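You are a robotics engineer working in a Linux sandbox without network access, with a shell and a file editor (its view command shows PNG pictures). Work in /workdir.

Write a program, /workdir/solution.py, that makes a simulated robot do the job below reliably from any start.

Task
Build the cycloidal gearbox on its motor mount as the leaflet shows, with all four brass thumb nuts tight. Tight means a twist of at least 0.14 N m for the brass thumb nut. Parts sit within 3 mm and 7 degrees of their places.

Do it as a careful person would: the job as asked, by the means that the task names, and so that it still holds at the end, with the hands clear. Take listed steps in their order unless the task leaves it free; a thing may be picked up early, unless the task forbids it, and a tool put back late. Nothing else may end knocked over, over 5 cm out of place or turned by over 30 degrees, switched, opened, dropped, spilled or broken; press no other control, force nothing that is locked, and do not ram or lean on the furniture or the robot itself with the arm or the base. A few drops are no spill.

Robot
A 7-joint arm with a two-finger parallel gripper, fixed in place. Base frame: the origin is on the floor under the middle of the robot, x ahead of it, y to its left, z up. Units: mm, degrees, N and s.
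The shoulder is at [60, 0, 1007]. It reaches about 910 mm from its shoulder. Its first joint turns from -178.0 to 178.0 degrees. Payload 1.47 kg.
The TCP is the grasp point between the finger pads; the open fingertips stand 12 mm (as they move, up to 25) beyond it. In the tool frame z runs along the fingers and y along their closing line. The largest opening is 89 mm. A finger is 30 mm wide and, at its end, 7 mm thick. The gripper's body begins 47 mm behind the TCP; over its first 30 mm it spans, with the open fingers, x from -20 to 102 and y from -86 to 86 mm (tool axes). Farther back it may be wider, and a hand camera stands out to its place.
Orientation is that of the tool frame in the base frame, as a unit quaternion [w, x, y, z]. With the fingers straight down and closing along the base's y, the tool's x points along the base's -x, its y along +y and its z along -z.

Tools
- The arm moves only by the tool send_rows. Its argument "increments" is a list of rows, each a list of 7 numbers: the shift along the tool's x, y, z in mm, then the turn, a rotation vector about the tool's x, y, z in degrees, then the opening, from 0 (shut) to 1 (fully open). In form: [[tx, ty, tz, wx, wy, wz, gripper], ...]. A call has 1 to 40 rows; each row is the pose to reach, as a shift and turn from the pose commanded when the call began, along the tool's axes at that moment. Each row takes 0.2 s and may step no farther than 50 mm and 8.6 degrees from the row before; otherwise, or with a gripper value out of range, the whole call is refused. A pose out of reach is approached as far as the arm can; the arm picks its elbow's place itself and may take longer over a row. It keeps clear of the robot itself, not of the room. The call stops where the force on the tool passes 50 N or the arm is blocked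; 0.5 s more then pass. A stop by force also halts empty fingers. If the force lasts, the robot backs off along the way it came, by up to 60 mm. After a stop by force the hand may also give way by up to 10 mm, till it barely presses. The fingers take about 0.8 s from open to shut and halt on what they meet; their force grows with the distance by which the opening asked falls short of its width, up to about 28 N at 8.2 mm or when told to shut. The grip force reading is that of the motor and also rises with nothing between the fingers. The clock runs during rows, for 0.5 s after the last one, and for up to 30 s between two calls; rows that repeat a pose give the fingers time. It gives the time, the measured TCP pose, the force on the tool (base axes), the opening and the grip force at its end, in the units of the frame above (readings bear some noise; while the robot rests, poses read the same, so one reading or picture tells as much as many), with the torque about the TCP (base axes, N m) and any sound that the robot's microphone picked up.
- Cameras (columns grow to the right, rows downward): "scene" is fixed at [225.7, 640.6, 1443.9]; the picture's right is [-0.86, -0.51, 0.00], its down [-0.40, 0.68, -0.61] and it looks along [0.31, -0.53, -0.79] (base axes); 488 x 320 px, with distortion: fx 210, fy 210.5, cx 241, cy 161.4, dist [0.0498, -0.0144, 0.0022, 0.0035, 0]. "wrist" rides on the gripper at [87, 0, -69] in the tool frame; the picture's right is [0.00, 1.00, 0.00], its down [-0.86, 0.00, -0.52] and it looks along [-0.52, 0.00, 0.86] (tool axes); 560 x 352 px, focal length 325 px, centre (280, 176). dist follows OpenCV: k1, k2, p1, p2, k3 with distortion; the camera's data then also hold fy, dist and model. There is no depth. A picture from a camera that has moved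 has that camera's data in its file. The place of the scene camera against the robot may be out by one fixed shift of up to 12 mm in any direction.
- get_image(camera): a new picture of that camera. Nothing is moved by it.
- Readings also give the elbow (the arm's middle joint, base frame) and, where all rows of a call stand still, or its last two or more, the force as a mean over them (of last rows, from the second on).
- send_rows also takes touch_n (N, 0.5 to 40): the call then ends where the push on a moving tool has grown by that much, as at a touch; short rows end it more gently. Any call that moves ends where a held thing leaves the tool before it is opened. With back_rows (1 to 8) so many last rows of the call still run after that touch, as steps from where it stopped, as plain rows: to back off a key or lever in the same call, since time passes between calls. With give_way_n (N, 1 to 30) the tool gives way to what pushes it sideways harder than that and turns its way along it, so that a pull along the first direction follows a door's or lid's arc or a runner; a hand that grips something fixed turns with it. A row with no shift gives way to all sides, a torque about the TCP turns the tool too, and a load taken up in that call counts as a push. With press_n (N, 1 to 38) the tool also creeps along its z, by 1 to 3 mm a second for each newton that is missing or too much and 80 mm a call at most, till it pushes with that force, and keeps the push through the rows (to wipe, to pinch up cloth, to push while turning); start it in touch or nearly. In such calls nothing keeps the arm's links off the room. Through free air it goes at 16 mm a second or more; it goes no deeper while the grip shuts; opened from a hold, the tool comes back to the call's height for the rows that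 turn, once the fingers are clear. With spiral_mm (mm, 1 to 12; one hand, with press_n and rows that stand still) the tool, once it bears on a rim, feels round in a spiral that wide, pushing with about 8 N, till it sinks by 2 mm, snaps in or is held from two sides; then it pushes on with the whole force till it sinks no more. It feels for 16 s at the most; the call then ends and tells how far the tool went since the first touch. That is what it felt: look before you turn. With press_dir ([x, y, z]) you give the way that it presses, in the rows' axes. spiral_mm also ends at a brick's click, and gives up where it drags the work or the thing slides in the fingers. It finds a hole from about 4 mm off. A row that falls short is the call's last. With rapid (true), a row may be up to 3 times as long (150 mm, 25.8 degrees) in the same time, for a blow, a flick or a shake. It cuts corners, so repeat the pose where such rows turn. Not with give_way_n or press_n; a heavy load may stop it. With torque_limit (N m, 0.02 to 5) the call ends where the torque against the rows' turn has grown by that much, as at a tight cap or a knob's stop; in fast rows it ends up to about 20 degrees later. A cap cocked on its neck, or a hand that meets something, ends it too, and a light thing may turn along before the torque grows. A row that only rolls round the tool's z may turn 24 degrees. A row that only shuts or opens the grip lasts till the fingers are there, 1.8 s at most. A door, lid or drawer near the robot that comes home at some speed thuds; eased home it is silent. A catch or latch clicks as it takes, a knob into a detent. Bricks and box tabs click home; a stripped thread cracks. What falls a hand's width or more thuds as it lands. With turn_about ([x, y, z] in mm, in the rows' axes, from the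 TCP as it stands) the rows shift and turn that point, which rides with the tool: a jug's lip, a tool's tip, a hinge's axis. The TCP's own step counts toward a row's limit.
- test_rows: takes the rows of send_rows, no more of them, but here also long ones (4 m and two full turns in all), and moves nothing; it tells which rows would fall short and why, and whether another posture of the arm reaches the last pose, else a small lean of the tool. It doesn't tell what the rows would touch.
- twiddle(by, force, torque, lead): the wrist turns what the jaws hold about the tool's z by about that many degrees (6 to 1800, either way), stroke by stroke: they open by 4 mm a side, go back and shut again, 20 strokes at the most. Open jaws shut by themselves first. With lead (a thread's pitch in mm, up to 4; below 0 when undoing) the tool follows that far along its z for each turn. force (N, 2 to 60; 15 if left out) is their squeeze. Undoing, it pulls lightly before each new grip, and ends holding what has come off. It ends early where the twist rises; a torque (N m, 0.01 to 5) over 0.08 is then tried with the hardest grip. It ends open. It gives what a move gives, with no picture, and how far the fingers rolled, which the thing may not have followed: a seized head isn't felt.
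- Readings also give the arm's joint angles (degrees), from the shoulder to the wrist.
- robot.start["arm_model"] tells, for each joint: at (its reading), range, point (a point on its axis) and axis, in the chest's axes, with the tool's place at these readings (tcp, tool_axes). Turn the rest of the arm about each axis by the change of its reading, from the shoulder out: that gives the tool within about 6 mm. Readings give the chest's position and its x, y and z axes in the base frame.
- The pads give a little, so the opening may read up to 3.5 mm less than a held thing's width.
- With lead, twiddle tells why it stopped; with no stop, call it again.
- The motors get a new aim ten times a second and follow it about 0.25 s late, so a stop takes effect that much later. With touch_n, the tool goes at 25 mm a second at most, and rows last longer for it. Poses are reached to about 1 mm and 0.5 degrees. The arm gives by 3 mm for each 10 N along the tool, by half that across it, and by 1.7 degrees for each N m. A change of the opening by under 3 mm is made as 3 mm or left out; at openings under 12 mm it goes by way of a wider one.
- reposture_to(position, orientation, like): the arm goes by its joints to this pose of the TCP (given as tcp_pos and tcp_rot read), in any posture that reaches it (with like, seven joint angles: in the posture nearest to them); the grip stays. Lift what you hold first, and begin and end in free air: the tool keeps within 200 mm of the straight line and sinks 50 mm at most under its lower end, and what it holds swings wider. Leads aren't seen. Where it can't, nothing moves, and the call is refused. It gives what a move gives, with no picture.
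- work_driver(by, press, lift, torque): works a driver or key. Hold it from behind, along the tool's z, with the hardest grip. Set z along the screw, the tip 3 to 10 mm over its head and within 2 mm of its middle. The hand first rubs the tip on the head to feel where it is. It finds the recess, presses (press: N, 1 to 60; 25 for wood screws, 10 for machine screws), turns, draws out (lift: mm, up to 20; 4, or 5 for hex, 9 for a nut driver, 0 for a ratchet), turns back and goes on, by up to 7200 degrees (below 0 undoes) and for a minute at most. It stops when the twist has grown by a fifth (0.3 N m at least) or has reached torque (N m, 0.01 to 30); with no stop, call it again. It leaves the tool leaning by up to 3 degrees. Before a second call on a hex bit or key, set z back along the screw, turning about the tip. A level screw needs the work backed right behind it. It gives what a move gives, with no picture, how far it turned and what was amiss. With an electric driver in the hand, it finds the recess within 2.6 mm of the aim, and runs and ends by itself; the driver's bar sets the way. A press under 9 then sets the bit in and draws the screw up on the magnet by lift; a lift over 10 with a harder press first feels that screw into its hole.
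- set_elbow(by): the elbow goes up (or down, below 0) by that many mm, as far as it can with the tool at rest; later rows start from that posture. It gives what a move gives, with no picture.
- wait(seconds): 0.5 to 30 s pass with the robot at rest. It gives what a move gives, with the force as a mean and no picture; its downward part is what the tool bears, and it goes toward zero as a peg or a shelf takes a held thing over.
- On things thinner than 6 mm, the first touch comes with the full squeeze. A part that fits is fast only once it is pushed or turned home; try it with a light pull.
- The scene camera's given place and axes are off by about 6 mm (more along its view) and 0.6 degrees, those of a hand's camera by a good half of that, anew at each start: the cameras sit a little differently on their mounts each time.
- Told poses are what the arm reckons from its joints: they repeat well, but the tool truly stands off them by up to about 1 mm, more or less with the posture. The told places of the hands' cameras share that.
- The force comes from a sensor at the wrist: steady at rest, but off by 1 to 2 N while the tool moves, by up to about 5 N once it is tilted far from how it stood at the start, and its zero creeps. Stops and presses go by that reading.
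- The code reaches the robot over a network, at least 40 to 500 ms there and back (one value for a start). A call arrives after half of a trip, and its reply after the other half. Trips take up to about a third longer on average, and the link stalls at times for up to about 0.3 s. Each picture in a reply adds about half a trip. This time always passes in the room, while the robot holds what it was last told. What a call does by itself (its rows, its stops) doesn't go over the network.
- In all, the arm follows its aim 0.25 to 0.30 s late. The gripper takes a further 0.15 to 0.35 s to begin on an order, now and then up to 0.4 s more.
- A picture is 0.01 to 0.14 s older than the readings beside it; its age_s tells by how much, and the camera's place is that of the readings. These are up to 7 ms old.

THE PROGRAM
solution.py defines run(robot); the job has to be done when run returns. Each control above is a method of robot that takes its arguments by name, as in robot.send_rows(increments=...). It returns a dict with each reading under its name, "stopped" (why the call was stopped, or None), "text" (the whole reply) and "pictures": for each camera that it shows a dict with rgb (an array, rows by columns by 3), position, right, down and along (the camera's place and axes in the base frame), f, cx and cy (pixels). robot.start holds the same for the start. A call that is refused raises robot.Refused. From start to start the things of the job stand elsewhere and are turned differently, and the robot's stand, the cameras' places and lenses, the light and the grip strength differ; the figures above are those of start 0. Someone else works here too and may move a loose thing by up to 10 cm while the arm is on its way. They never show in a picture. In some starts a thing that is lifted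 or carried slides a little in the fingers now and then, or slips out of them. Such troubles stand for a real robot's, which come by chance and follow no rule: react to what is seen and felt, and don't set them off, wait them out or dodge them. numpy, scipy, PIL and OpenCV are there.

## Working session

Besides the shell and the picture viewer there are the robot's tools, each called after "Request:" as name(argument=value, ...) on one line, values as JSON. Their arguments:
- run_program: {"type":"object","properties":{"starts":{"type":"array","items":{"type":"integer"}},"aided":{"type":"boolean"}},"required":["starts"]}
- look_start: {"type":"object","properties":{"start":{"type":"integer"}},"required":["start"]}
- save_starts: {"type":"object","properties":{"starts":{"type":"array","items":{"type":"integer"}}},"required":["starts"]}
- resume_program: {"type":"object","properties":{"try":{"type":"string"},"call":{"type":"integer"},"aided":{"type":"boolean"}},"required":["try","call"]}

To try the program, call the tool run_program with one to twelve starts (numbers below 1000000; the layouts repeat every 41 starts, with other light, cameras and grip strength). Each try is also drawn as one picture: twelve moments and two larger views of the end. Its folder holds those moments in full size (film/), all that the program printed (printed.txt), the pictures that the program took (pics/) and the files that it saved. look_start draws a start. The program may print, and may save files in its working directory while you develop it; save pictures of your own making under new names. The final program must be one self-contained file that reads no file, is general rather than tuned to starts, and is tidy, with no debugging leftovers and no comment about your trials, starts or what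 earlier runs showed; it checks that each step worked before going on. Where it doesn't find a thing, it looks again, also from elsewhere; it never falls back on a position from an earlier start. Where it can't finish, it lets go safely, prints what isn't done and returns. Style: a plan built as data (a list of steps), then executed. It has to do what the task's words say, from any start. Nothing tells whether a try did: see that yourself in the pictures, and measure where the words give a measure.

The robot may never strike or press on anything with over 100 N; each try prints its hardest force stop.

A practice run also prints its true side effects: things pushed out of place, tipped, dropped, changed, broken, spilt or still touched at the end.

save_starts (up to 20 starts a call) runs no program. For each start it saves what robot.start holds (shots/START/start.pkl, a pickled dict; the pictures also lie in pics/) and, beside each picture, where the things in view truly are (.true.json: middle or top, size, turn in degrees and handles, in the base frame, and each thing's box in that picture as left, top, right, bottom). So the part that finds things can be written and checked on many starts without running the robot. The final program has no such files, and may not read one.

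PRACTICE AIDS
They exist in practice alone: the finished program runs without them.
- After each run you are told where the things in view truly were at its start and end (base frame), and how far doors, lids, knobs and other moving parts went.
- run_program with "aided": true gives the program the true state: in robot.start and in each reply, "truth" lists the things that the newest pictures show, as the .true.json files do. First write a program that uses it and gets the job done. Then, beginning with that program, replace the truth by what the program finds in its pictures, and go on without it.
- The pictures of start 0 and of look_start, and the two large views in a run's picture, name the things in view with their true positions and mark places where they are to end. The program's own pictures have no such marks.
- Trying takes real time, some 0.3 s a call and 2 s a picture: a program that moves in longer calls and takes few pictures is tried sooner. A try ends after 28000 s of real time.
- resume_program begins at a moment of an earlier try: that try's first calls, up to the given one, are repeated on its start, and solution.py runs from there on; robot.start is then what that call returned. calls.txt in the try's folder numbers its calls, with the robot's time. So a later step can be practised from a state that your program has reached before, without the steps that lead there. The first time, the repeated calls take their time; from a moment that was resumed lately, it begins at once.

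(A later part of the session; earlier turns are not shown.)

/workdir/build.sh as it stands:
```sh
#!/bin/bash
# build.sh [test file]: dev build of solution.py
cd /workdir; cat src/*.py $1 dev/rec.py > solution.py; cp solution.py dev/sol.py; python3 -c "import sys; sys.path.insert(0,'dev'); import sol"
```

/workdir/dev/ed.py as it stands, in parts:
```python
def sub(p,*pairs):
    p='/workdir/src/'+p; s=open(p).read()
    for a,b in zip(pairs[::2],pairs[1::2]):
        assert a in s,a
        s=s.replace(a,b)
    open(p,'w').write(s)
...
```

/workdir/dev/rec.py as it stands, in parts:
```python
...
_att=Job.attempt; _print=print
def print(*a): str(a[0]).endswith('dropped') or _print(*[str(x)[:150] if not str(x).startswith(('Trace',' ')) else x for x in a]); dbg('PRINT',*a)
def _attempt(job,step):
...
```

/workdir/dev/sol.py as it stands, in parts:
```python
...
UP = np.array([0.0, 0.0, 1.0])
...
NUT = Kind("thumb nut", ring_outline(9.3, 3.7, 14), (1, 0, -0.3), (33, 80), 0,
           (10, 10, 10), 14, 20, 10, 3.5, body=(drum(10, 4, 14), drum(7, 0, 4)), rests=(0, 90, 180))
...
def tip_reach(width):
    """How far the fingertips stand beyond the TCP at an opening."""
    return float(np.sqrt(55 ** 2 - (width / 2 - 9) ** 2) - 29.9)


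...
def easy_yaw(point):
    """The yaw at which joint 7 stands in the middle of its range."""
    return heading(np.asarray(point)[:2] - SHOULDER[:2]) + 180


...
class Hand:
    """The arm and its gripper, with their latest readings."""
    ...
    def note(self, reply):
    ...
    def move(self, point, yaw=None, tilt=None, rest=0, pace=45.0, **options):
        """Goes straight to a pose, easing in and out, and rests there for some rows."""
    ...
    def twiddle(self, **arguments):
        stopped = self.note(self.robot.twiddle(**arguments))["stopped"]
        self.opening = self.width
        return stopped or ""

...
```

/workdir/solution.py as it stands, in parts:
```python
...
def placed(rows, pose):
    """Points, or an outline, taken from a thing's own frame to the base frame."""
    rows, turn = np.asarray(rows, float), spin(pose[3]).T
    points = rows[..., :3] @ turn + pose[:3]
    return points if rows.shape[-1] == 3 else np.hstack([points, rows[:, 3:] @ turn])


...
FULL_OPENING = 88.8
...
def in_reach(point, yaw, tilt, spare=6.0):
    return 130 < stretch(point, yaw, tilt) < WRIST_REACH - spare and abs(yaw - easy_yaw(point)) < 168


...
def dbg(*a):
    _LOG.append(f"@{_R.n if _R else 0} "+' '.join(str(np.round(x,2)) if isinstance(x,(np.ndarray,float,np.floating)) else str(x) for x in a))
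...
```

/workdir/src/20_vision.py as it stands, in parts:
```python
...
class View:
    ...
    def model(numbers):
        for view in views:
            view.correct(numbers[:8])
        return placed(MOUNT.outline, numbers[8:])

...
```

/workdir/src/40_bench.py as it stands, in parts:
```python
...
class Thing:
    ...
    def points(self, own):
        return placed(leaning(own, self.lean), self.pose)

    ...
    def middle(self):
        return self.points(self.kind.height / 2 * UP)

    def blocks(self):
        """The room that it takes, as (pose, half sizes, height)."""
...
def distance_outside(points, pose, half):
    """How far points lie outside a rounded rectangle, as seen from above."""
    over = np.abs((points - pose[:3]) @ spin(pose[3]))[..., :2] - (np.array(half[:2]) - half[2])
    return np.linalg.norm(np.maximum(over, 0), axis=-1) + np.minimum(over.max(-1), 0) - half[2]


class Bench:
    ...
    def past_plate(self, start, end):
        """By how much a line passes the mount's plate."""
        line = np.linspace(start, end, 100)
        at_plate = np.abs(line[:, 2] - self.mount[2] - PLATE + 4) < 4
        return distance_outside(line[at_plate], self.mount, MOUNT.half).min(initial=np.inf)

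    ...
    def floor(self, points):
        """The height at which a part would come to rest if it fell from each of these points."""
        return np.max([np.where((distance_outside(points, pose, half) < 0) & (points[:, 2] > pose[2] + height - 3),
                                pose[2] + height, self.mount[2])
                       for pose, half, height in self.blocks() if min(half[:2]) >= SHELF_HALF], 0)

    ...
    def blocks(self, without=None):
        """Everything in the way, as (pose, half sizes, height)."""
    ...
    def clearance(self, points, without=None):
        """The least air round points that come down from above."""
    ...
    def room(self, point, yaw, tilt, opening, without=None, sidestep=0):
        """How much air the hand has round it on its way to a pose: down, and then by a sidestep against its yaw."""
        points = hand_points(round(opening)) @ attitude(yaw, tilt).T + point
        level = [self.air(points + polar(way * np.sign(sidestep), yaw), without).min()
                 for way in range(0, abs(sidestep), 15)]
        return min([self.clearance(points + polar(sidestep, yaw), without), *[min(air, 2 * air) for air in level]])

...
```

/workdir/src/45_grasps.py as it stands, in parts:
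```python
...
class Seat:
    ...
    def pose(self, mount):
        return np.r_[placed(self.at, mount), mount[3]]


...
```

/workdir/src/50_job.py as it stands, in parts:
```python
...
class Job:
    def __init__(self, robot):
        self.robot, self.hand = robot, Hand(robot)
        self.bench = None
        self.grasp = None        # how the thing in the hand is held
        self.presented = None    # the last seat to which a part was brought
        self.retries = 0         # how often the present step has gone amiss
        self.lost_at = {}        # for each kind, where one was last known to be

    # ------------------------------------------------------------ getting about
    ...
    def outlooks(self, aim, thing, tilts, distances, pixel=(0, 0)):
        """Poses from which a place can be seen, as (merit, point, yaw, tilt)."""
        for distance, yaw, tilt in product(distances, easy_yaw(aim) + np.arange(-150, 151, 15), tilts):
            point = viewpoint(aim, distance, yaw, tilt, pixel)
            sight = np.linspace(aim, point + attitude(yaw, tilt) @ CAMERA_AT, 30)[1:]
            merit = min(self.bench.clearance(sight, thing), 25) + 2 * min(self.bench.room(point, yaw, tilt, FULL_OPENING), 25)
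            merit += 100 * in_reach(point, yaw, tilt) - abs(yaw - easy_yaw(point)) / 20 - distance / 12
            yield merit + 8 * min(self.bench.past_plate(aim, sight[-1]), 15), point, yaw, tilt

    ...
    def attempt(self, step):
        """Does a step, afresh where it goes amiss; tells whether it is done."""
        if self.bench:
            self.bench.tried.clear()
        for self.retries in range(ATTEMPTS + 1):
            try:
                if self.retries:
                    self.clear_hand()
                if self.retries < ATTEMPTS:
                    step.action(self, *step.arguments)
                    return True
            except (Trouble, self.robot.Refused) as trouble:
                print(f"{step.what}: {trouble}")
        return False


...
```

```bash
cd /workdir && grep -n "dbg(" src/*.py | cut -c1-110; echo; awk 'length>120 && !/dbg\(/ {print FILENAME":"FNR": "length": "$0}' src/*.py; python3 -m pyflakes --version; python3 -m pycodestyle --version; cat dev/t_tw2.py; tail -30 runs/041_start53/log.txt | cut -c1-330
```

```text
src/50_job.py:119:                dbg("sight", score)
src/50_job.py:141:        dbg("lens", hand.lens, "mount", self.bench.mount, higher)
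src/50_job.py:166:        dbg("search", [(t.kind.name[:6], t.lean, *map(int, t.middle), round(float(t.score), 
src/50_job.py:181:            dbg("look", score)
src/50_job.py:185:                dbg("A", "Up", thing.pose)
src/50_job.py:196:        dbg("standing", score, pose, over)
src/50_job.py:206:            dbg("lying", strays[0].score, thing.middle, thing.pose[3], thing.lean)
src/50_job.py:258:        dbg("take", thing.pose, "roll", grasp.yaw - easy_yaw(point), "tilt", grasp.tilt, gra
src/50_job.py:313:        dbg("set down", self.held_pose(), hand.at - point, "roll", yaw - easy_yaw(place), ti
src/50_job.py:367:                dbg("in hand", score, refine([view], seat.kind, pose, rise=3)[0] - held)
src/50_job.py:382:        dbg("offer", (self.held_pose() - seat.pose(self.bench.mount))[:3])
src/50_job.py:401:                    dbg("spiral", (self.held_pose() - seat.pose(self.bench.mount))[:3])
src/50_job.py:404:                    dbg("pressed", (self.held_pose() - seat.pose(self.bench.mount))[:3])
src/50_job.py:413:        dbg("nudge", (hand.at - middle) @ spin(self.bench.mount[3]), hand.force @ spin(self.
src/50_job.py:429:            dbg("felt nothing")
src/50_job.py:434:        dbg("felt", high)
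src/50_job.py:481:            dbg("spiral", felt[18:40], (self.held_pose() - seat.pose(self.bench.mount))[:3])

src/20_vision.py:197: 126:     point, missed, *_ = np.linalg.lstsq(np.vstack(across), np.ravel([a @ v.place for a, v in zip(across, views)]), rcond=None)
src/40_bench.py:202: 121:         return blocks + [block for thing in self.things + self.built if thing is not without for block in thing.blocks()]
src/40_bench.py:206: 129:         return np.min([np.maximum(distance_outside(points, pose, half), np.abs(points[:, 2] - pose[2] - height / 2) - height / 2)
src/45_grasps.py:77: 123:     """The change of tilt after which a fallen thing settles on its foot, or an upturned one on its side, and its worth."""
src/45_grasps.py:113: 122:     block = Thing(replace(thing.kind, width=thing.kind.height, tips=1.3), np.r_[thing.middle[:2], floor, 0], square=False)
src/50_job.py:84: 126:             merit = min(self.bench.clearance(sight, thing), 25) + 2 * min(self.bench.room(point, yaw, tilt, FULL_OPENING), 25)
src/50_job.py:102: 130:         reached = [outlook for outlook in outlooks if in_reach(*outlook[1:]) and self.bench.room(*outlook[1:], FULL_OPENING) > 15]
src/50_job.py:170: 124:         self.lost_at[thing.kind] = [np.r_[where[:2], self.bench.floor(where[None])], *self.lost_at.get(thing.kind, [])[-1:]]
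src/50_job.py:344: 133:                 _, *pose = max(self.outlooks(thing.pose[:3], thing, (18,), (240, 290, 340), (0, 60)), key=lambda outlook: outlook[0])
src/50_job.py:510: 121:         """Whether a part lost over its seat has gone home. A flat one feels the same beside it, so it is taken again."""

def run(robot):
    h=Hand(robot); p=h.at.copy()
    def nut():
        T=[t for c in ('scene','wrist') for t in robot.get_image(camera=c).get('truth') or [] if 'nut' in t['name'] and apart(t['centre'],p)<8]
        return (T[0]['yaw'],T[0]['foot_top_z']) if T else None
    def mz(n=8):
        m=[h.stand(1)['moment'][2] for _ in range(n)]; return round(float(np.mean(m)),3),round(float(np.std(m)),3),h.width
    for tq in (0.03,0.05,0.08,0.11,0.14,0.17,0.21,0.25,0.3,0.35,0.4,0.5,0.7,1.0):
        r=robot.twiddle(by=1800,lead=1.0,torque=tq); print(tq,r['fingers rolled'],r['strokes'],nut()[0],(r['stopped'] or '').replace('the twist at the wrist rose to the torque asked for','ok'),[l for l in r['text'].split('\n') if 'sound' in l or 'heard' in l])
   #1 twid t1619.2 [447.1, -190.2, 866.5] F[-0.3, 1.1, 0.4] Mz-0.01 w29.6 j3=-12.4 j7=-45.1 {'by': 1800, 'lead': 1.0, 'torque': 0.03} the twist at the wrist rose to the torque asked for
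@3 PRINT 0.03 225.0 6 -27.0 ok []
   #4 twid t1631.7 [447.1, -190.1, 866.5] F[0.0, 1.1, 0.2] Mz-0.02 w29.6 j3=-12.4 j7=-42.1 {'by': 1800, 'lead': 1.0, 'torque': 0.05} the twist at the wrist rose to the torque asked for
@6 PRINT 0.05 2.0 2 -31.0 ok []
   #7 twid t1644.0 [447.1, -190.0, 866.5] F[-0.1, 0.9, 0.1] Mz-0.02 w29.6 j3=-12.5 j7=-37.4 {'by': 1800, 'lead': 1.0, 'torque': 0.08} the twist at the wrist rose to the torque asked for
@9 PRINT 0.08 1.0 2 -36.0 ok []
   #10 twid t1656.2 [447.3, -189.9, 866.5] F[0.2, 0.9, 0.3] Mz-0.01 w29.6 j3=-12.5 j7=-33.1 {'by': 1800, 'lead': 1.0, 'torque': 0.11} the twist at the wrist rose to the torque asked for
@12 PRINT 0.11 1.0 2 -39.0 ok []
   #13 twid t1669.1 [447.5, -189.9, 866.5] F[-0.1, 1.0, 0.4] Mz-0.01 w29.6 j3=-12.5 j7=-27.8 {'by': 1800, 'lead': 1.0, 'torque': 0.14} the twist at the wrist rose to the torque asked for
@15 PRINT 0.14 1.0 2 -43.0 ok []
   #16 twid t1682.5 [447.7, -189.9, 866.5] F[0.0, 0.9, 0.6] Mz-0.01 w29.6 j3=-12.6 j7=-17.5 {'by': 1800, 'lead': 1.0, 'torque': 0.17} the twist at the wrist rose to the torque asked for
@18 PRINT 0.17 1.0 2 -52.0 ok []
   #19 twid t1695.0 [447.8, -189.9, 866.5] F[-0.2, 1.0, 0.6] Mz-0.01 w29.6 j3=-12.6 j7=-14.1 {'by': 1800, 'lead': 1.0, 'torque': 0.21} the twist at the wrist rose to the torque asked for
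@21 PRINT 0.21 1.0 2 -53.0 ok []
   #22 twid t1745.5 [447.3, -188.9, 866.0] F[-0.1, 0.7, 0.5] Mz-0.01 w29.6 j3=-13.7 j7=72.0 {'by': 1800, 'lead': 1.0, 'torque': 0.25} the twist at the wrist rose to the torque asked for
@24 PRINT 0.25 428.0 7 -51.0 ok []
   #25 twid t1811.4 [447.2, -189.7, 863.9] F[-0.1, 0.8, 0.4] Mz-0.01 w29.6 j3=-11.8 j7=-94.4 {'by': 1800, 'lead': 1.0, 'torque': 0.3} the twist at the wrist rose to the torque asked for
@27 PRINT 0.3 536.0 7 -57.0 ok []
   #28 twid t1841.5 [446.8, -189.4, 863.9] F[-0.2, 0.7, 0.5] Mz-0.02 w29.6 j3=-13.1 j7=29.4 {'by': 1800, 'lead': 1.0, 'torque': 0.35} it turns too hard, or the strokes slip, at about 0.33 N m
@30 PRINT 0.35 279.0 4 -59.0 it turns too hard, or the strokes slip, at about 0.33 N m []
   #31 twid t1870.2 [447.3, -189.7, 863.8] F[-0.5, 0.8, 0.5] Mz-0.02 w29.6 j3=-13.7 j7=90.3 {'by': 1800, 'lead': 1.0, 'torque': 0.4} it turns too hard, or the strokes slip, at about 0.35 N m
@33 PRINT 0.4 209.0 4 -60.0 it turns too hard, or the strokes slip, at about 0.35 N m []
   #34 twid t1933.5 [447.4, -189.7, 864.0] F[0.1, 0.7, 0.3] Mz-0.01 w30.4 j3=-14.1 j7=149.8 {'by': 1800, 'lead': 1.0, 'torque': 0.5} 
@36 PRINT 0.5 960.0 6 -63.0  []
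   #37 twid t1990.9 [446.5, -189.3, 864.1] F[0.3, 0.9, 0.1] Mz-0.01 w29.6 j3=-13.4 j7=8.0 {'by': 1800, 'lead': 1.0, 'torque': 0.7} it turns too hard, or the strokes slip, at about 0.32 N m
@39 PRINT 0.7 551.0 6 -64.0 it turns too hard, or the strokes slip, at about 0.32 N m []
   #40 twid t2049.7 [446.3, -189.1, 864.1] F[0.2, 0.8, 0.2] Mz-0.01 w29.6 j3=-13.1 j7=7.3 {'by': 1800, 'lead': 1.0, 'torque': 1.0} it turns too hard, or the strokes slip, at about 0.34 N m
@42 PRINT 1.0 511.0 8 -66.0 it turns too hard, or the strokes slip, at about 0.34 N m []
python3.13: No module named pyflakes
python3.13: No module named pycodestyle
```

```bash
cd /workdir && grep -h " twid " runs/039_*/log.txt runs/033_*/log.txt runs/027_*/log.txt | sed 's/.*} //' | sed -E 's/[0-9]+(\.[0-9]+)? degrees/N degrees/g' | sort | uniq -c | sort -rn | head -20; cat runs/039_*/printed.txt | cut -c1-170
```

```text
    267 
    128 the twist at the wrist rose to the torque asked for
built
real s 1563 cpu 95
fit red cam: the fingers hold nothing
built
real s 1339 cpu 65
screw on thumb nut 1: the fingers hold nothing
built
real s 1543 cpu 64
fit red cam: the fingers hold nothing
built
real s 1431 cpu 67
fit cover: the fingers hold nothing
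built
real s 1590 cpu 67
built
real s 1331 cpu 61
fit blue cam: the blue cam stays 14 mm over its seat
built
real s 1546 cpu 77
fit bronze bush 1: the fingers hold nothing
built
real s 1681 cpu 63
fit output flange: the fingers hold nothing
built
real s 1506 cpu 83
fit ring pin 1: the fingers hold nothing
fit ring pin 1: the ring pin is not felt in its place
fit ring pin 7: the fingers hold nothing
fit ring pin 7: the fingers hold nothing
screw on thumb nut 3: the fingers hold nothing
built
real s 2041 cpu 178
fit teal disc: the fingers hold nothing
built
real s 1456 cpu 67
fit red cam: the fingers hold nothing
fit orange disc: the fingers hold nothing
screw on thumb nut 4: the fingers hold nothing
built
real s 1632 cpu 75
```

```bash
cd /workdir && ls dev; cat dev/t_tw.py 2>/dev/null; cat runs/040_start53/printed.txt | cut -c1-200; head -5 runs/040_start53/calls.txt; grep -n "step 18\|step 19\|step 20\|step 21" -A1 runs/039_start53/log.txt | cut -c1-120; ls runs/040_start53 | head -20
```

```text
benches.py
cal26.npy
cases.py
cases_028.pkl
chk.py
det.py
dr.py
drops.py
e1.py
e2.py
e3.py
ed.py
endtruth.py
explib.py
f.sh
fl.pkl
geo.py
held.py
ins.py
last.py
lg.sh
live.py
m1.py
m2.py
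m3.py
m4.py
m5.py
m6.py
m7.py
mv.py
plan_all.py
prep.py
propped.py
rec.py
seg.sh
show.py
slips.py
sol.py
sol_old.py
src_020
src_021
src_027
src_032
src_033
src_039
stats.py
strays.py
strays_024.pkl
survey.pkl
t_data.py
t_drop.py
t_exp.py
t_ins.py
t_probe.py
t_reach.py
t_short.py
t_slip.py
t_slip2.py
t_survey.py
t_tw2.py
t_twist.py
t_x.py
track.py
txt.py
util.py
x.py
yaws.py
begin (-161.0, [839.0, 853.0]) free (-0.01, 0.0, 29.6)
gripped (-0.014, 0.005, 19.2)
loose +10 (-0.019, 0.003, 19.2) (-170.0, [839.0, 853.0])
338.0 8 the twist at the wrist rose to the torque asked for (-55.0, [838.0, 852.0])
gripped (0.021, 0.063, 19.5) (-55.0, [838.0, 852.0])
tight +5 (0.064, 0.079, 19.5) (-56.0, [838.0, 852.0])
tight +5 (0.016, 0.054, 20.0) (-56.0, [838.0, 852.0])
tight +5 (-0.033, 0.069, 20.0) (-57.0, [838.0, 852.0])
tight +5 (-0.05, 0.06, 19.5) (-56.0, [838.0, 852.0])
open (-56.0, [838.0, 852.0])
0.21 1.0 2 the twist at the wrist rose to the torque asked for (-56.0, [838.0, 852.0]) None
0.3 183.0 5 the twist at the wrist rose to the torque asked for (-60.0, [838.0, 852.0]) None
tight -5 (0.004, 0.01, 19.5) (-59.0, [838.0, 852.0])
tight -5 (0.081, 0.062, 19.5) (-58.0, [838.0, 852.0])
tight -5 (-0.028, 0.056, 19.2) (-58.0, [838.0, 852.0])
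tight -5 (-0.036, 0.038, 19.5) (-57.0, [838.0, 852.0])
real s 375 cpu 1
1 3.5 s reposture_to
2 4.9 s send_rows
3 5.1 s get_image
4 8.6 s send_rows
5 8.7 s get_image
513:@411 --- step 18 screw on thumb nut 1
514-@411 search [('thumb ', 0.0, 614, 144, 747, 0.91), ('thumb ', 0.0, 584, -110, 747, 0.91), ('thumb ', 0.0, 407, 178, 
--
542:@434 --- step 19 screw on thumb nut 2
543-@434 search [('thumb ', 0.0, 584, -110, 747, 0.91), ('thumb ', 0.0, 407, 178, 747, 0.88), ('thumb ', 0.0, 352, -92, 
--
569:@455 --- step 20 screw on thumb nut 3
570-@455 search [('thumb ', 0.0, 407, 178, 747, 0.88), ('thumb ', 0.0, 352, -92, 747, 0.87)]
--
597:@477 --- step 21 screw on thumb nut 4
598-@477 search [('thumb ', 0.0, 352, -92, 747, 0.87)]
calls.txt
film
film.png
log.txt
pics
printed.txt
rec.pkl
solution.py
```

```bash
cd /workdir && tail -3 runs/039_start53/calls.txt && grep " twid " runs/039_start53/log.txt | grep asked | cut -c1-90
cat > dev/t_tw3.py <<'EOF'

def run(robot):
    h=Hand(robot)
    def nuts():
        out={}
        for c in ('scene','wrist'):
            for t in robot.get_image(camera=c).get('truth') or []:
                if 'nut' in t['name']: out[tuple(np.round(t['centre'][:2]))]=t
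        return list(out.values())
    h.opening=32
    h.move(h.at+[-60,0,120],rest=2)
    N=nuts(); print([(t['centre'],t['yaw'],t['foot_top_z']) for t in N])
    home=h.at.copy()
    for t in N:
        p=np.r_[t['centre'][:2],t['foot_top_z'][0]+NUT.tips+tip_reach(NUT.width)]
        h.move(p+70*UP,easy_yaw(p),0,rest=2)
        ok=h.move(p,touch_n=4)
        r=h.note(robot.twiddle(by=1800,lead=1.0,torque=0.14)); h.opening=32
        print(t['centre'],ok,r['fingers rolled'],r['strokes'],r['stopped'])
        h.move(p+70*UP)
    h.move(home,rest=2)
    print([(t['centre'],t['yaw']) for t in nuts()])
EOF
sed -i 's/str(x)\[:150\]/str(x)[:400]/' dev/rec.py; ./build.sh dev/t_tw3.py && echo ok
```

```text
518 1661.9 s send_rows
519 1663.4 s send_rows
520 1665.3 s send_rows
   #428 twid t1034.4 [527.1, -189.7, 866.0] F[0.0, 0.3, 0.4] Mz-0.02 w30.7 j3=-14.4 j7=15.
   #449 twid t1224.3 [447.5, -109.6, 867.2] F[-0.4, 1.0, 0.4] Mz-0.01 w29.6 j3=-9.7 j7=-46
   #471 twid t1416.2 [526.7, -110.0, 867.2] F[-0.3, 0.9, 0.4] Mz-0.01 w30.7 j3=-3.9 j7=-34
   #492 twid t1605.3 [447.4, -190.1, 866.2] F[-0.1, 1.4, 0.3] Mz-0.01 w29.6 j3=-13.0 j7=-1
ok
```

Request:
resume_program(try="039_start53", call=520, aided=true)

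```text
start 53: the program ran to its end; ended at 1748 s after 22 calls; force stops 0; side effects: none; picture: runs/042_start53/film.png
truly, at the start (base frame, mm): red cam middle [645.0, -218.0, 744.0], turned -6.0 degrees; bronze bush middle [440.0, -419.0, 744.0], turned -48.0 degrees; orange lobed disc middle [286.0, -88.0, 744.0], turned -165.0 degrees; blue cam middle [484.0, -255.0, 744.0], turned -24.0 degrees; bronze bush middle [307.0, -410.0, 744.0], turned -154.0 degrees; teal lobed disc middle [299.0, -336.0, 744.0], turned 62.0 degrees; steel ring pin middle [556.0, 69.0, 768.0], turned -85.0 degrees; steel ring pin middle [559.0, 39.0, 768.0], turned -85.0 degrees; steel ring pin middle [561.0, 9.0, 768.0], turned -85.0 degrees; steel ring pin middle [564.0, -21.0, 768.0], turned -85.0 degrees; steel ring pin middle [588.0, 72.0, 768.0], turned -85.0 degrees; steel ring pin middle [591.0, 42.0, 768.0], turned -85.0 degrees; steel ring pin middle [593.0, 12.0, 768.0], turned -85.0 degrees; steel ring pin middle [596.0, -18.0, 768.0], turned -85.0 degrees; dark output flange middle [320.0, -189.0, 766.0], turned -126.0 degrees; square gearbox cover middle [403.0, 58.0, 752.0], turned -117.0 degrees
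truly, at the end (base frame, mm): steel ring pin middle [464.0, -172.0, 813.0], turned -135.0 degrees; steel ring pin middle [455.0, -150.0, 813.0], turned 35.0 degrees; steel ring pin middle [464.0, -127.0, 813.0], turned 35.0 degrees; steel ring pin middle [487.0, -118.0, 813.0], turned -10.0 degrees; dark output flange middle [487.0, -150.0, 830.0], turned -89.0 degrees; square gearbox cover middle [487.0, -150.0, 840.0], turned 180.0 degrees; brass thumb nut middle [527.0, -110.0, 845.0], turned -142.0 degrees; brass thumb nut middle [447.0, -110.0, 845.0], turned -160.0 degrees; brass thumb nut middle [447.0, -190.0, 845.0], turned -54.0 degrees; brass thumb nut middle [527.0, -190.0, 845.0], turned 3.0 degrees; wooden pin block middle [575.0, 25.0, 750.0], turned -85.0 degrees
[([527.0, -110.0, 845.0], -142.0, [838.0, 852.0]), ([447.0, -110.0, 845.0], -160.0, [838.0, 852.0]), ([447.0, -190.0, 845.0], -54.0, [838.0, 852.0]), ([527.0, -190.0, 845.0], 3.0, [838.0, 852.0])]
[527.0, -110.0, 845.0] True 0.0 2 the twist at the wrist rose to the torque asked for
[447.0, -110.0, 845.0] True 1.0 2 the twist at the wrist rose to the torque asked for
[447.0, -190.0, 845.0] True 1.0 2 the twist at the wrist rose to the torque asked for
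[527.0, -190.0, 845.0] True 0.0 2 the twist at the wrist rose to the torque asked for
[([527.0, -110.0, 845.0], -142.0), ([447.0, -110.0, 845.0], -160.0), ([447.0, -190.0, 845.0], -54.0), ([527.0, -190.0, 845.0], 3.0)]
real s 47 cpu 0
```

```bash
cd /workdir && python3 - <<'EOF'
import sys; sys.path.insert(0,'dev')
from ed import sub
sub('20_vision.py',
'''    point, missed, *_ = np.linalg.lstsq(np.vstack(across), np.ravel([a @ v.place for a, v in zip(across, views)]), rcond=None)
''','''    offsets = [axes @ view.place for axes, view in zip(across, views)]
    point, missed, *_ = np.linalg.lstsq(np.vstack(across), np.ravel(offsets), rcond=None)
''')
sub('40_bench.py',
'''        return blocks + [block for thing in self.things + self.built if thing is not without for block in thing.blocks()]
''','''        others = [thing for thing in self.things + self.built if thing is not without]
        return blocks + [block for thing in others for block in thing.blocks()]
''',
'''        return np.min([np.maximum(distance_outside(points, pose, half), np.abs(points[:, 2] - pose[2] - height / 2) - height / 2)
''','''        return np.min([np.maximum(distance_outside(points, pose, half),
                                  np.abs(points[:, 2] - pose[2] - height / 2) - height / 2)
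''')
sub('45_grasps.py',
'''    """The change of tilt after which a fallen thing settles on its foot, or an upturned one on its side, and its worth."""
''','''    """The change of tilt that lets a fallen thing settle on its foot (an upturned one on its side), and its worth."""
''',
'''    block = Thing(replace(thing.kind, width=thing.kind.height, tips=1.3), np.r_[thing.middle[:2], floor, 0], square=False)
''','''    endwise = replace(thing.kind, width=thing.kind.height, tips=1.3)
    block = Thing(endwise, np.r_[thing.middle[:2], floor, 0], square=False)
''')
sub('50_job.py',
'''        """Poses from which a place can be seen, as (merit, point, yaw, tilt)."""
''','''        """Poses from which a place can be seen, as (merit, point, yaw, tilt)."""
        bench = self.bench
''',
'''            merit = min(self.bench.clearance(sight, thing), 25) + 2 * min(self.bench.room(point, yaw, tilt, FULL_OPENING), 25)
''','''            merit = min(bench.clearance(sight, thing), 25) + 2 * min(bench.room(point, yaw, tilt, FULL_OPENING), 25)
''',
'''8 * min(self.bench.past_plate(aim, sight[-1]), 15)''','''8 * min(bench.past_plate(aim, sight[-1]), 15)''',
'''        reached = [outlook for outlook in outlooks if in_reach(*outlook[1:]) and self.bench.room(*outlook[1:], FULL_OPENING) > 15]
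''','''        reached = [outlook for outlook in outlooks
                   if in_reach(*outlook[1:]) and self.bench.room(*outlook[1:], FULL_OPENING) > 15]
''',
'''        self.lost_at[thing.kind] = [np.r_[where[:2], self.bench.floor(where[None])], *self.lost_at.get(thing.kind, [])[-1:]]
''','''        first = self.lost_at.get(thing.kind, [])[-1:]
        self.lost_at[thing.kind] = [np.r_[where[:2], self.bench.floor(where[None])], *first]
''',
'''                _, *pose = max(self.outlooks(thing.pose[:3], thing, (18,), (240, 290, 340), (0, 60)), key=lambda outlook: outlook[0])
''','''                outlooks = self.outlooks(thing.pose[:3], thing, (18,), (240, 290, 340), (0, 60))
                _, *pose = max(outlooks, key=lambda outlook: outlook[0])
''',
'''            except (Trouble, self.robot.Refused) as trouble:
''','''            except (Trouble, self.robot.Refused, ValueError, IndexError, cv2.error) as trouble:
''',
'''        self.lost_at = {}        # for each kind, where one was last known to be
''','''        self.lost_at = {}        # for each kind, where one was last lost, and where first
''')
EOF
cat > final.sh <<'EOF'
#!/bin/bash
# final.sh: solution.py without the logging
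cd /workdir
python3 - <<'PY'
import glob,re
s=''.join(open(f).read() for f in sorted(glob.glob('src/*.py')))
s=''.join(l for l in s.splitlines(True) if not l.lstrip().startswith('dbg('))
s=re.sub(r'\n{4,}','\n\n\n',s).rstrip()+'\n'
compile(s,'solution.py','exec')
open('solution.py','w').write(s)
PY
python3 -c "import solution"
EOF
chmod +x final.sh; ./final.sh; wc solution.py; awk 'length>120' solution.py; grep -n -i "dbg\|truth\|open(\|pickle\|trial\|start [0-9]" solution.py
python3 - <<'EOF'
import ast,re,collections
s=open('/workdir/solution.py').read(); t=ast.parse(s)
words=collections.Counter(re.findall(r'[A-Za-z_]\w*',re.sub(r'(?s)""".*?"""|#[^\n]*','',s)))
for n in ast.walk(t):
    names=[]
    if isinstance(n,(ast.FunctionDef,ast.ClassDef)): names=[n.name]
    elif isinstance(n,(ast.Import,ast.ImportFrom)): names=[a.asname or a.name for a in n.names]
    elif isinstance(n,ast.Name) and isinstance(n.ctx,ast.Store): names=[n.id]
    elif isinstance(n,ast.Attribute) and isinstance(n.ctx,ast.Store): names=[n.attr]
    for x in names:
        if words[x]<2 and not x.startswith('__'): print('once',x,n.lineno)
for f in ast.walk(t):
    if isinstance(f,ast.FunctionDef):
        st={n.id for n in ast.walk(f) if isinstance(n,ast.Name) and isinstance(n.ctx,ast.Store)}|{a.arg for a in f.args.args}
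        ld={n.id for n in ast.walk(f) if isinstance(n,ast.Name) and isinstance(n.ctx,ast.Load)}
        u=st-ld-{'_','self'}
        if u: print('unused',f.name,f.lineno,u)
EOF
```

```text
 1709 10492 84425 solution.py
        """Whether a part lost over its seat has gone home. A flat one feels the same beside it, so it is taken again."""
347:        def misses(trial):
348:            points = model(guess + trial * spread)[:, :3]
352:        def softened(trial):
353:            miss, scale = misses(trial), max(0.4, window / 2)
354:            return np.concatenate([np.sign(miss) * scale * np.sqrt(np.log1p((miss / scale) ** 2)), trial])
364:    return fit(views, kind.shade, lambda trial: placed(kind.outline, trial), pose,
once run 1703
```

```bash
cd /workdir && python3 - <<'EOF'
import sys; sys.path.insert(0,'dev')
from ed import sub
sub('20_vision.py',
'def misses(trial):\n            points = model(guess + trial * spread)','def misses(shift):\n            points = model(guess + shift * spread)',
'def softened(trial):\n            miss, scale = misses(trial)','def softened(shift):\n            miss, scale = misses(shift)',
'** 2)), trial])','** 2)), shift])',
'lambda trial: placed(kind.outline, trial)','lambda numbers: placed(kind.outline, numbers)')
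sub('50_job.py','"""Whether a part lost over its seat has gone home. A flat one feels the same beside it, so it is taken again."""',
'"""Whether a part lost over its seat has gone home. A flat one feels the same beside it, so it is retaken."""')
EOF
./final.sh; awk 'length>120' solution.py; grep -n -B3 -A3 "^# -----" solution.py | head -90; rm -rf dev/src_043; cp -r src dev/src_043; cp solution.py dev/final_043.py; md5sum solution.py
```

```text
16-    """A step did not work; the message says what was seen or felt."""
17-
18-
19:# ---------------------------------------------------------------- geometry
20-# The pose of a thing is [x, y, z of its foot, yaw]; a fallen thing leans toward its yaw.
21-# An outline is an array of rows [point, normal]; the normal points away from the face it bounds.
22-
--
96-    return placed(np.hstack([points, normals]), [0, 0, 0, valley])
97-
98-
99:# ---------------------------------------------------------------- the kit
100-
101-BENCH_Z = 740.0          # height of the bench top
102-PLATE = 60.0             # heights on the mount, from its foot
--
184-CAMS, DISCS = (RED_CAM, BLUE_CAM), (ORANGE_DISC, TEAL_DISC)
185-
186-
187:# ---------------------------------------------------------------- seeing
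188-
189-CAMERA_AT = np.array([87.0, 0.0, -69.0])                       # in the tool frame
190-CAMERA_AXES = np.array([[0, 1, 0], [-0.8562, 0, -0.5167], [-0.5167, 0, 0.8562]]).T
--
463-    return max(np.arange(0, FLANGE.period, 0.5), key=contrast)
464-
465-
466:# ---------------------------------------------------------------- seeing fallen parts
467-# A part that has slipped out may lie anyhow and on anything. It is sought by its colour
468-# and silhouette in several pictures at once.
469-
--
557-    return score, np.r_[placed(leaning(-kind.height / 2 * UP, lean), [*middle, yaw]), yaw], lean
558-
559-
560:# ---------------------------------------------------------------- moving
561-# The tool's attitude is a yaw, the heading in which its camera looks, and a tilt,
562-# which swings the fingers toward that heading. Yaws are not wrapped: they follow joint 7.
563-
--
707-    return np.asarray(target[:3]) - attitude(yaw, tilt) @ (CAMERA_AT + distance * ray / np.linalg.norm(ray))
708-
709-
710:# ---------------------------------------------------------------- the bench
711-
712-LOOSE = {RACK: 1, COVER: 1, ORANGE_DISC: 1, TEAL_DISC: 1, FLANGE: 1, BUSH: 2, NUT: 4,
713-         RED_CAM: 1, BLUE_CAM: 1, PIN: 8}
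--
946-        return self.grid.reshape(-1, 3)[merit.argmax()]
947-
948-
949:# ---------------------------------------------------------------- grasps
950-
951-APPROACH = 60.0          # the last of the way down is felt for
952-SIDESTEP = 60            # the level way by which the fingers get under the mount's plate
--
1133-    return route(start, middle, bends - 1) + route(middle, end, bends - 1)
1134-
1135-
1136:# ---------------------------------------------------------------- the work
1137-
1138-TRAVEL_HEIGHTS = 950.0, 1020.0, 1100.0
1139-ATTEMPTS = 10
--
1665-        return False
1666-
1667-
1668:# ---------------------------------------------------------------- the plan
1669-
1670-@dataclass(eq=False)
1671-class Step:
f4276ff7866f9550b25dae0ee97e2ef4  solution.py
```

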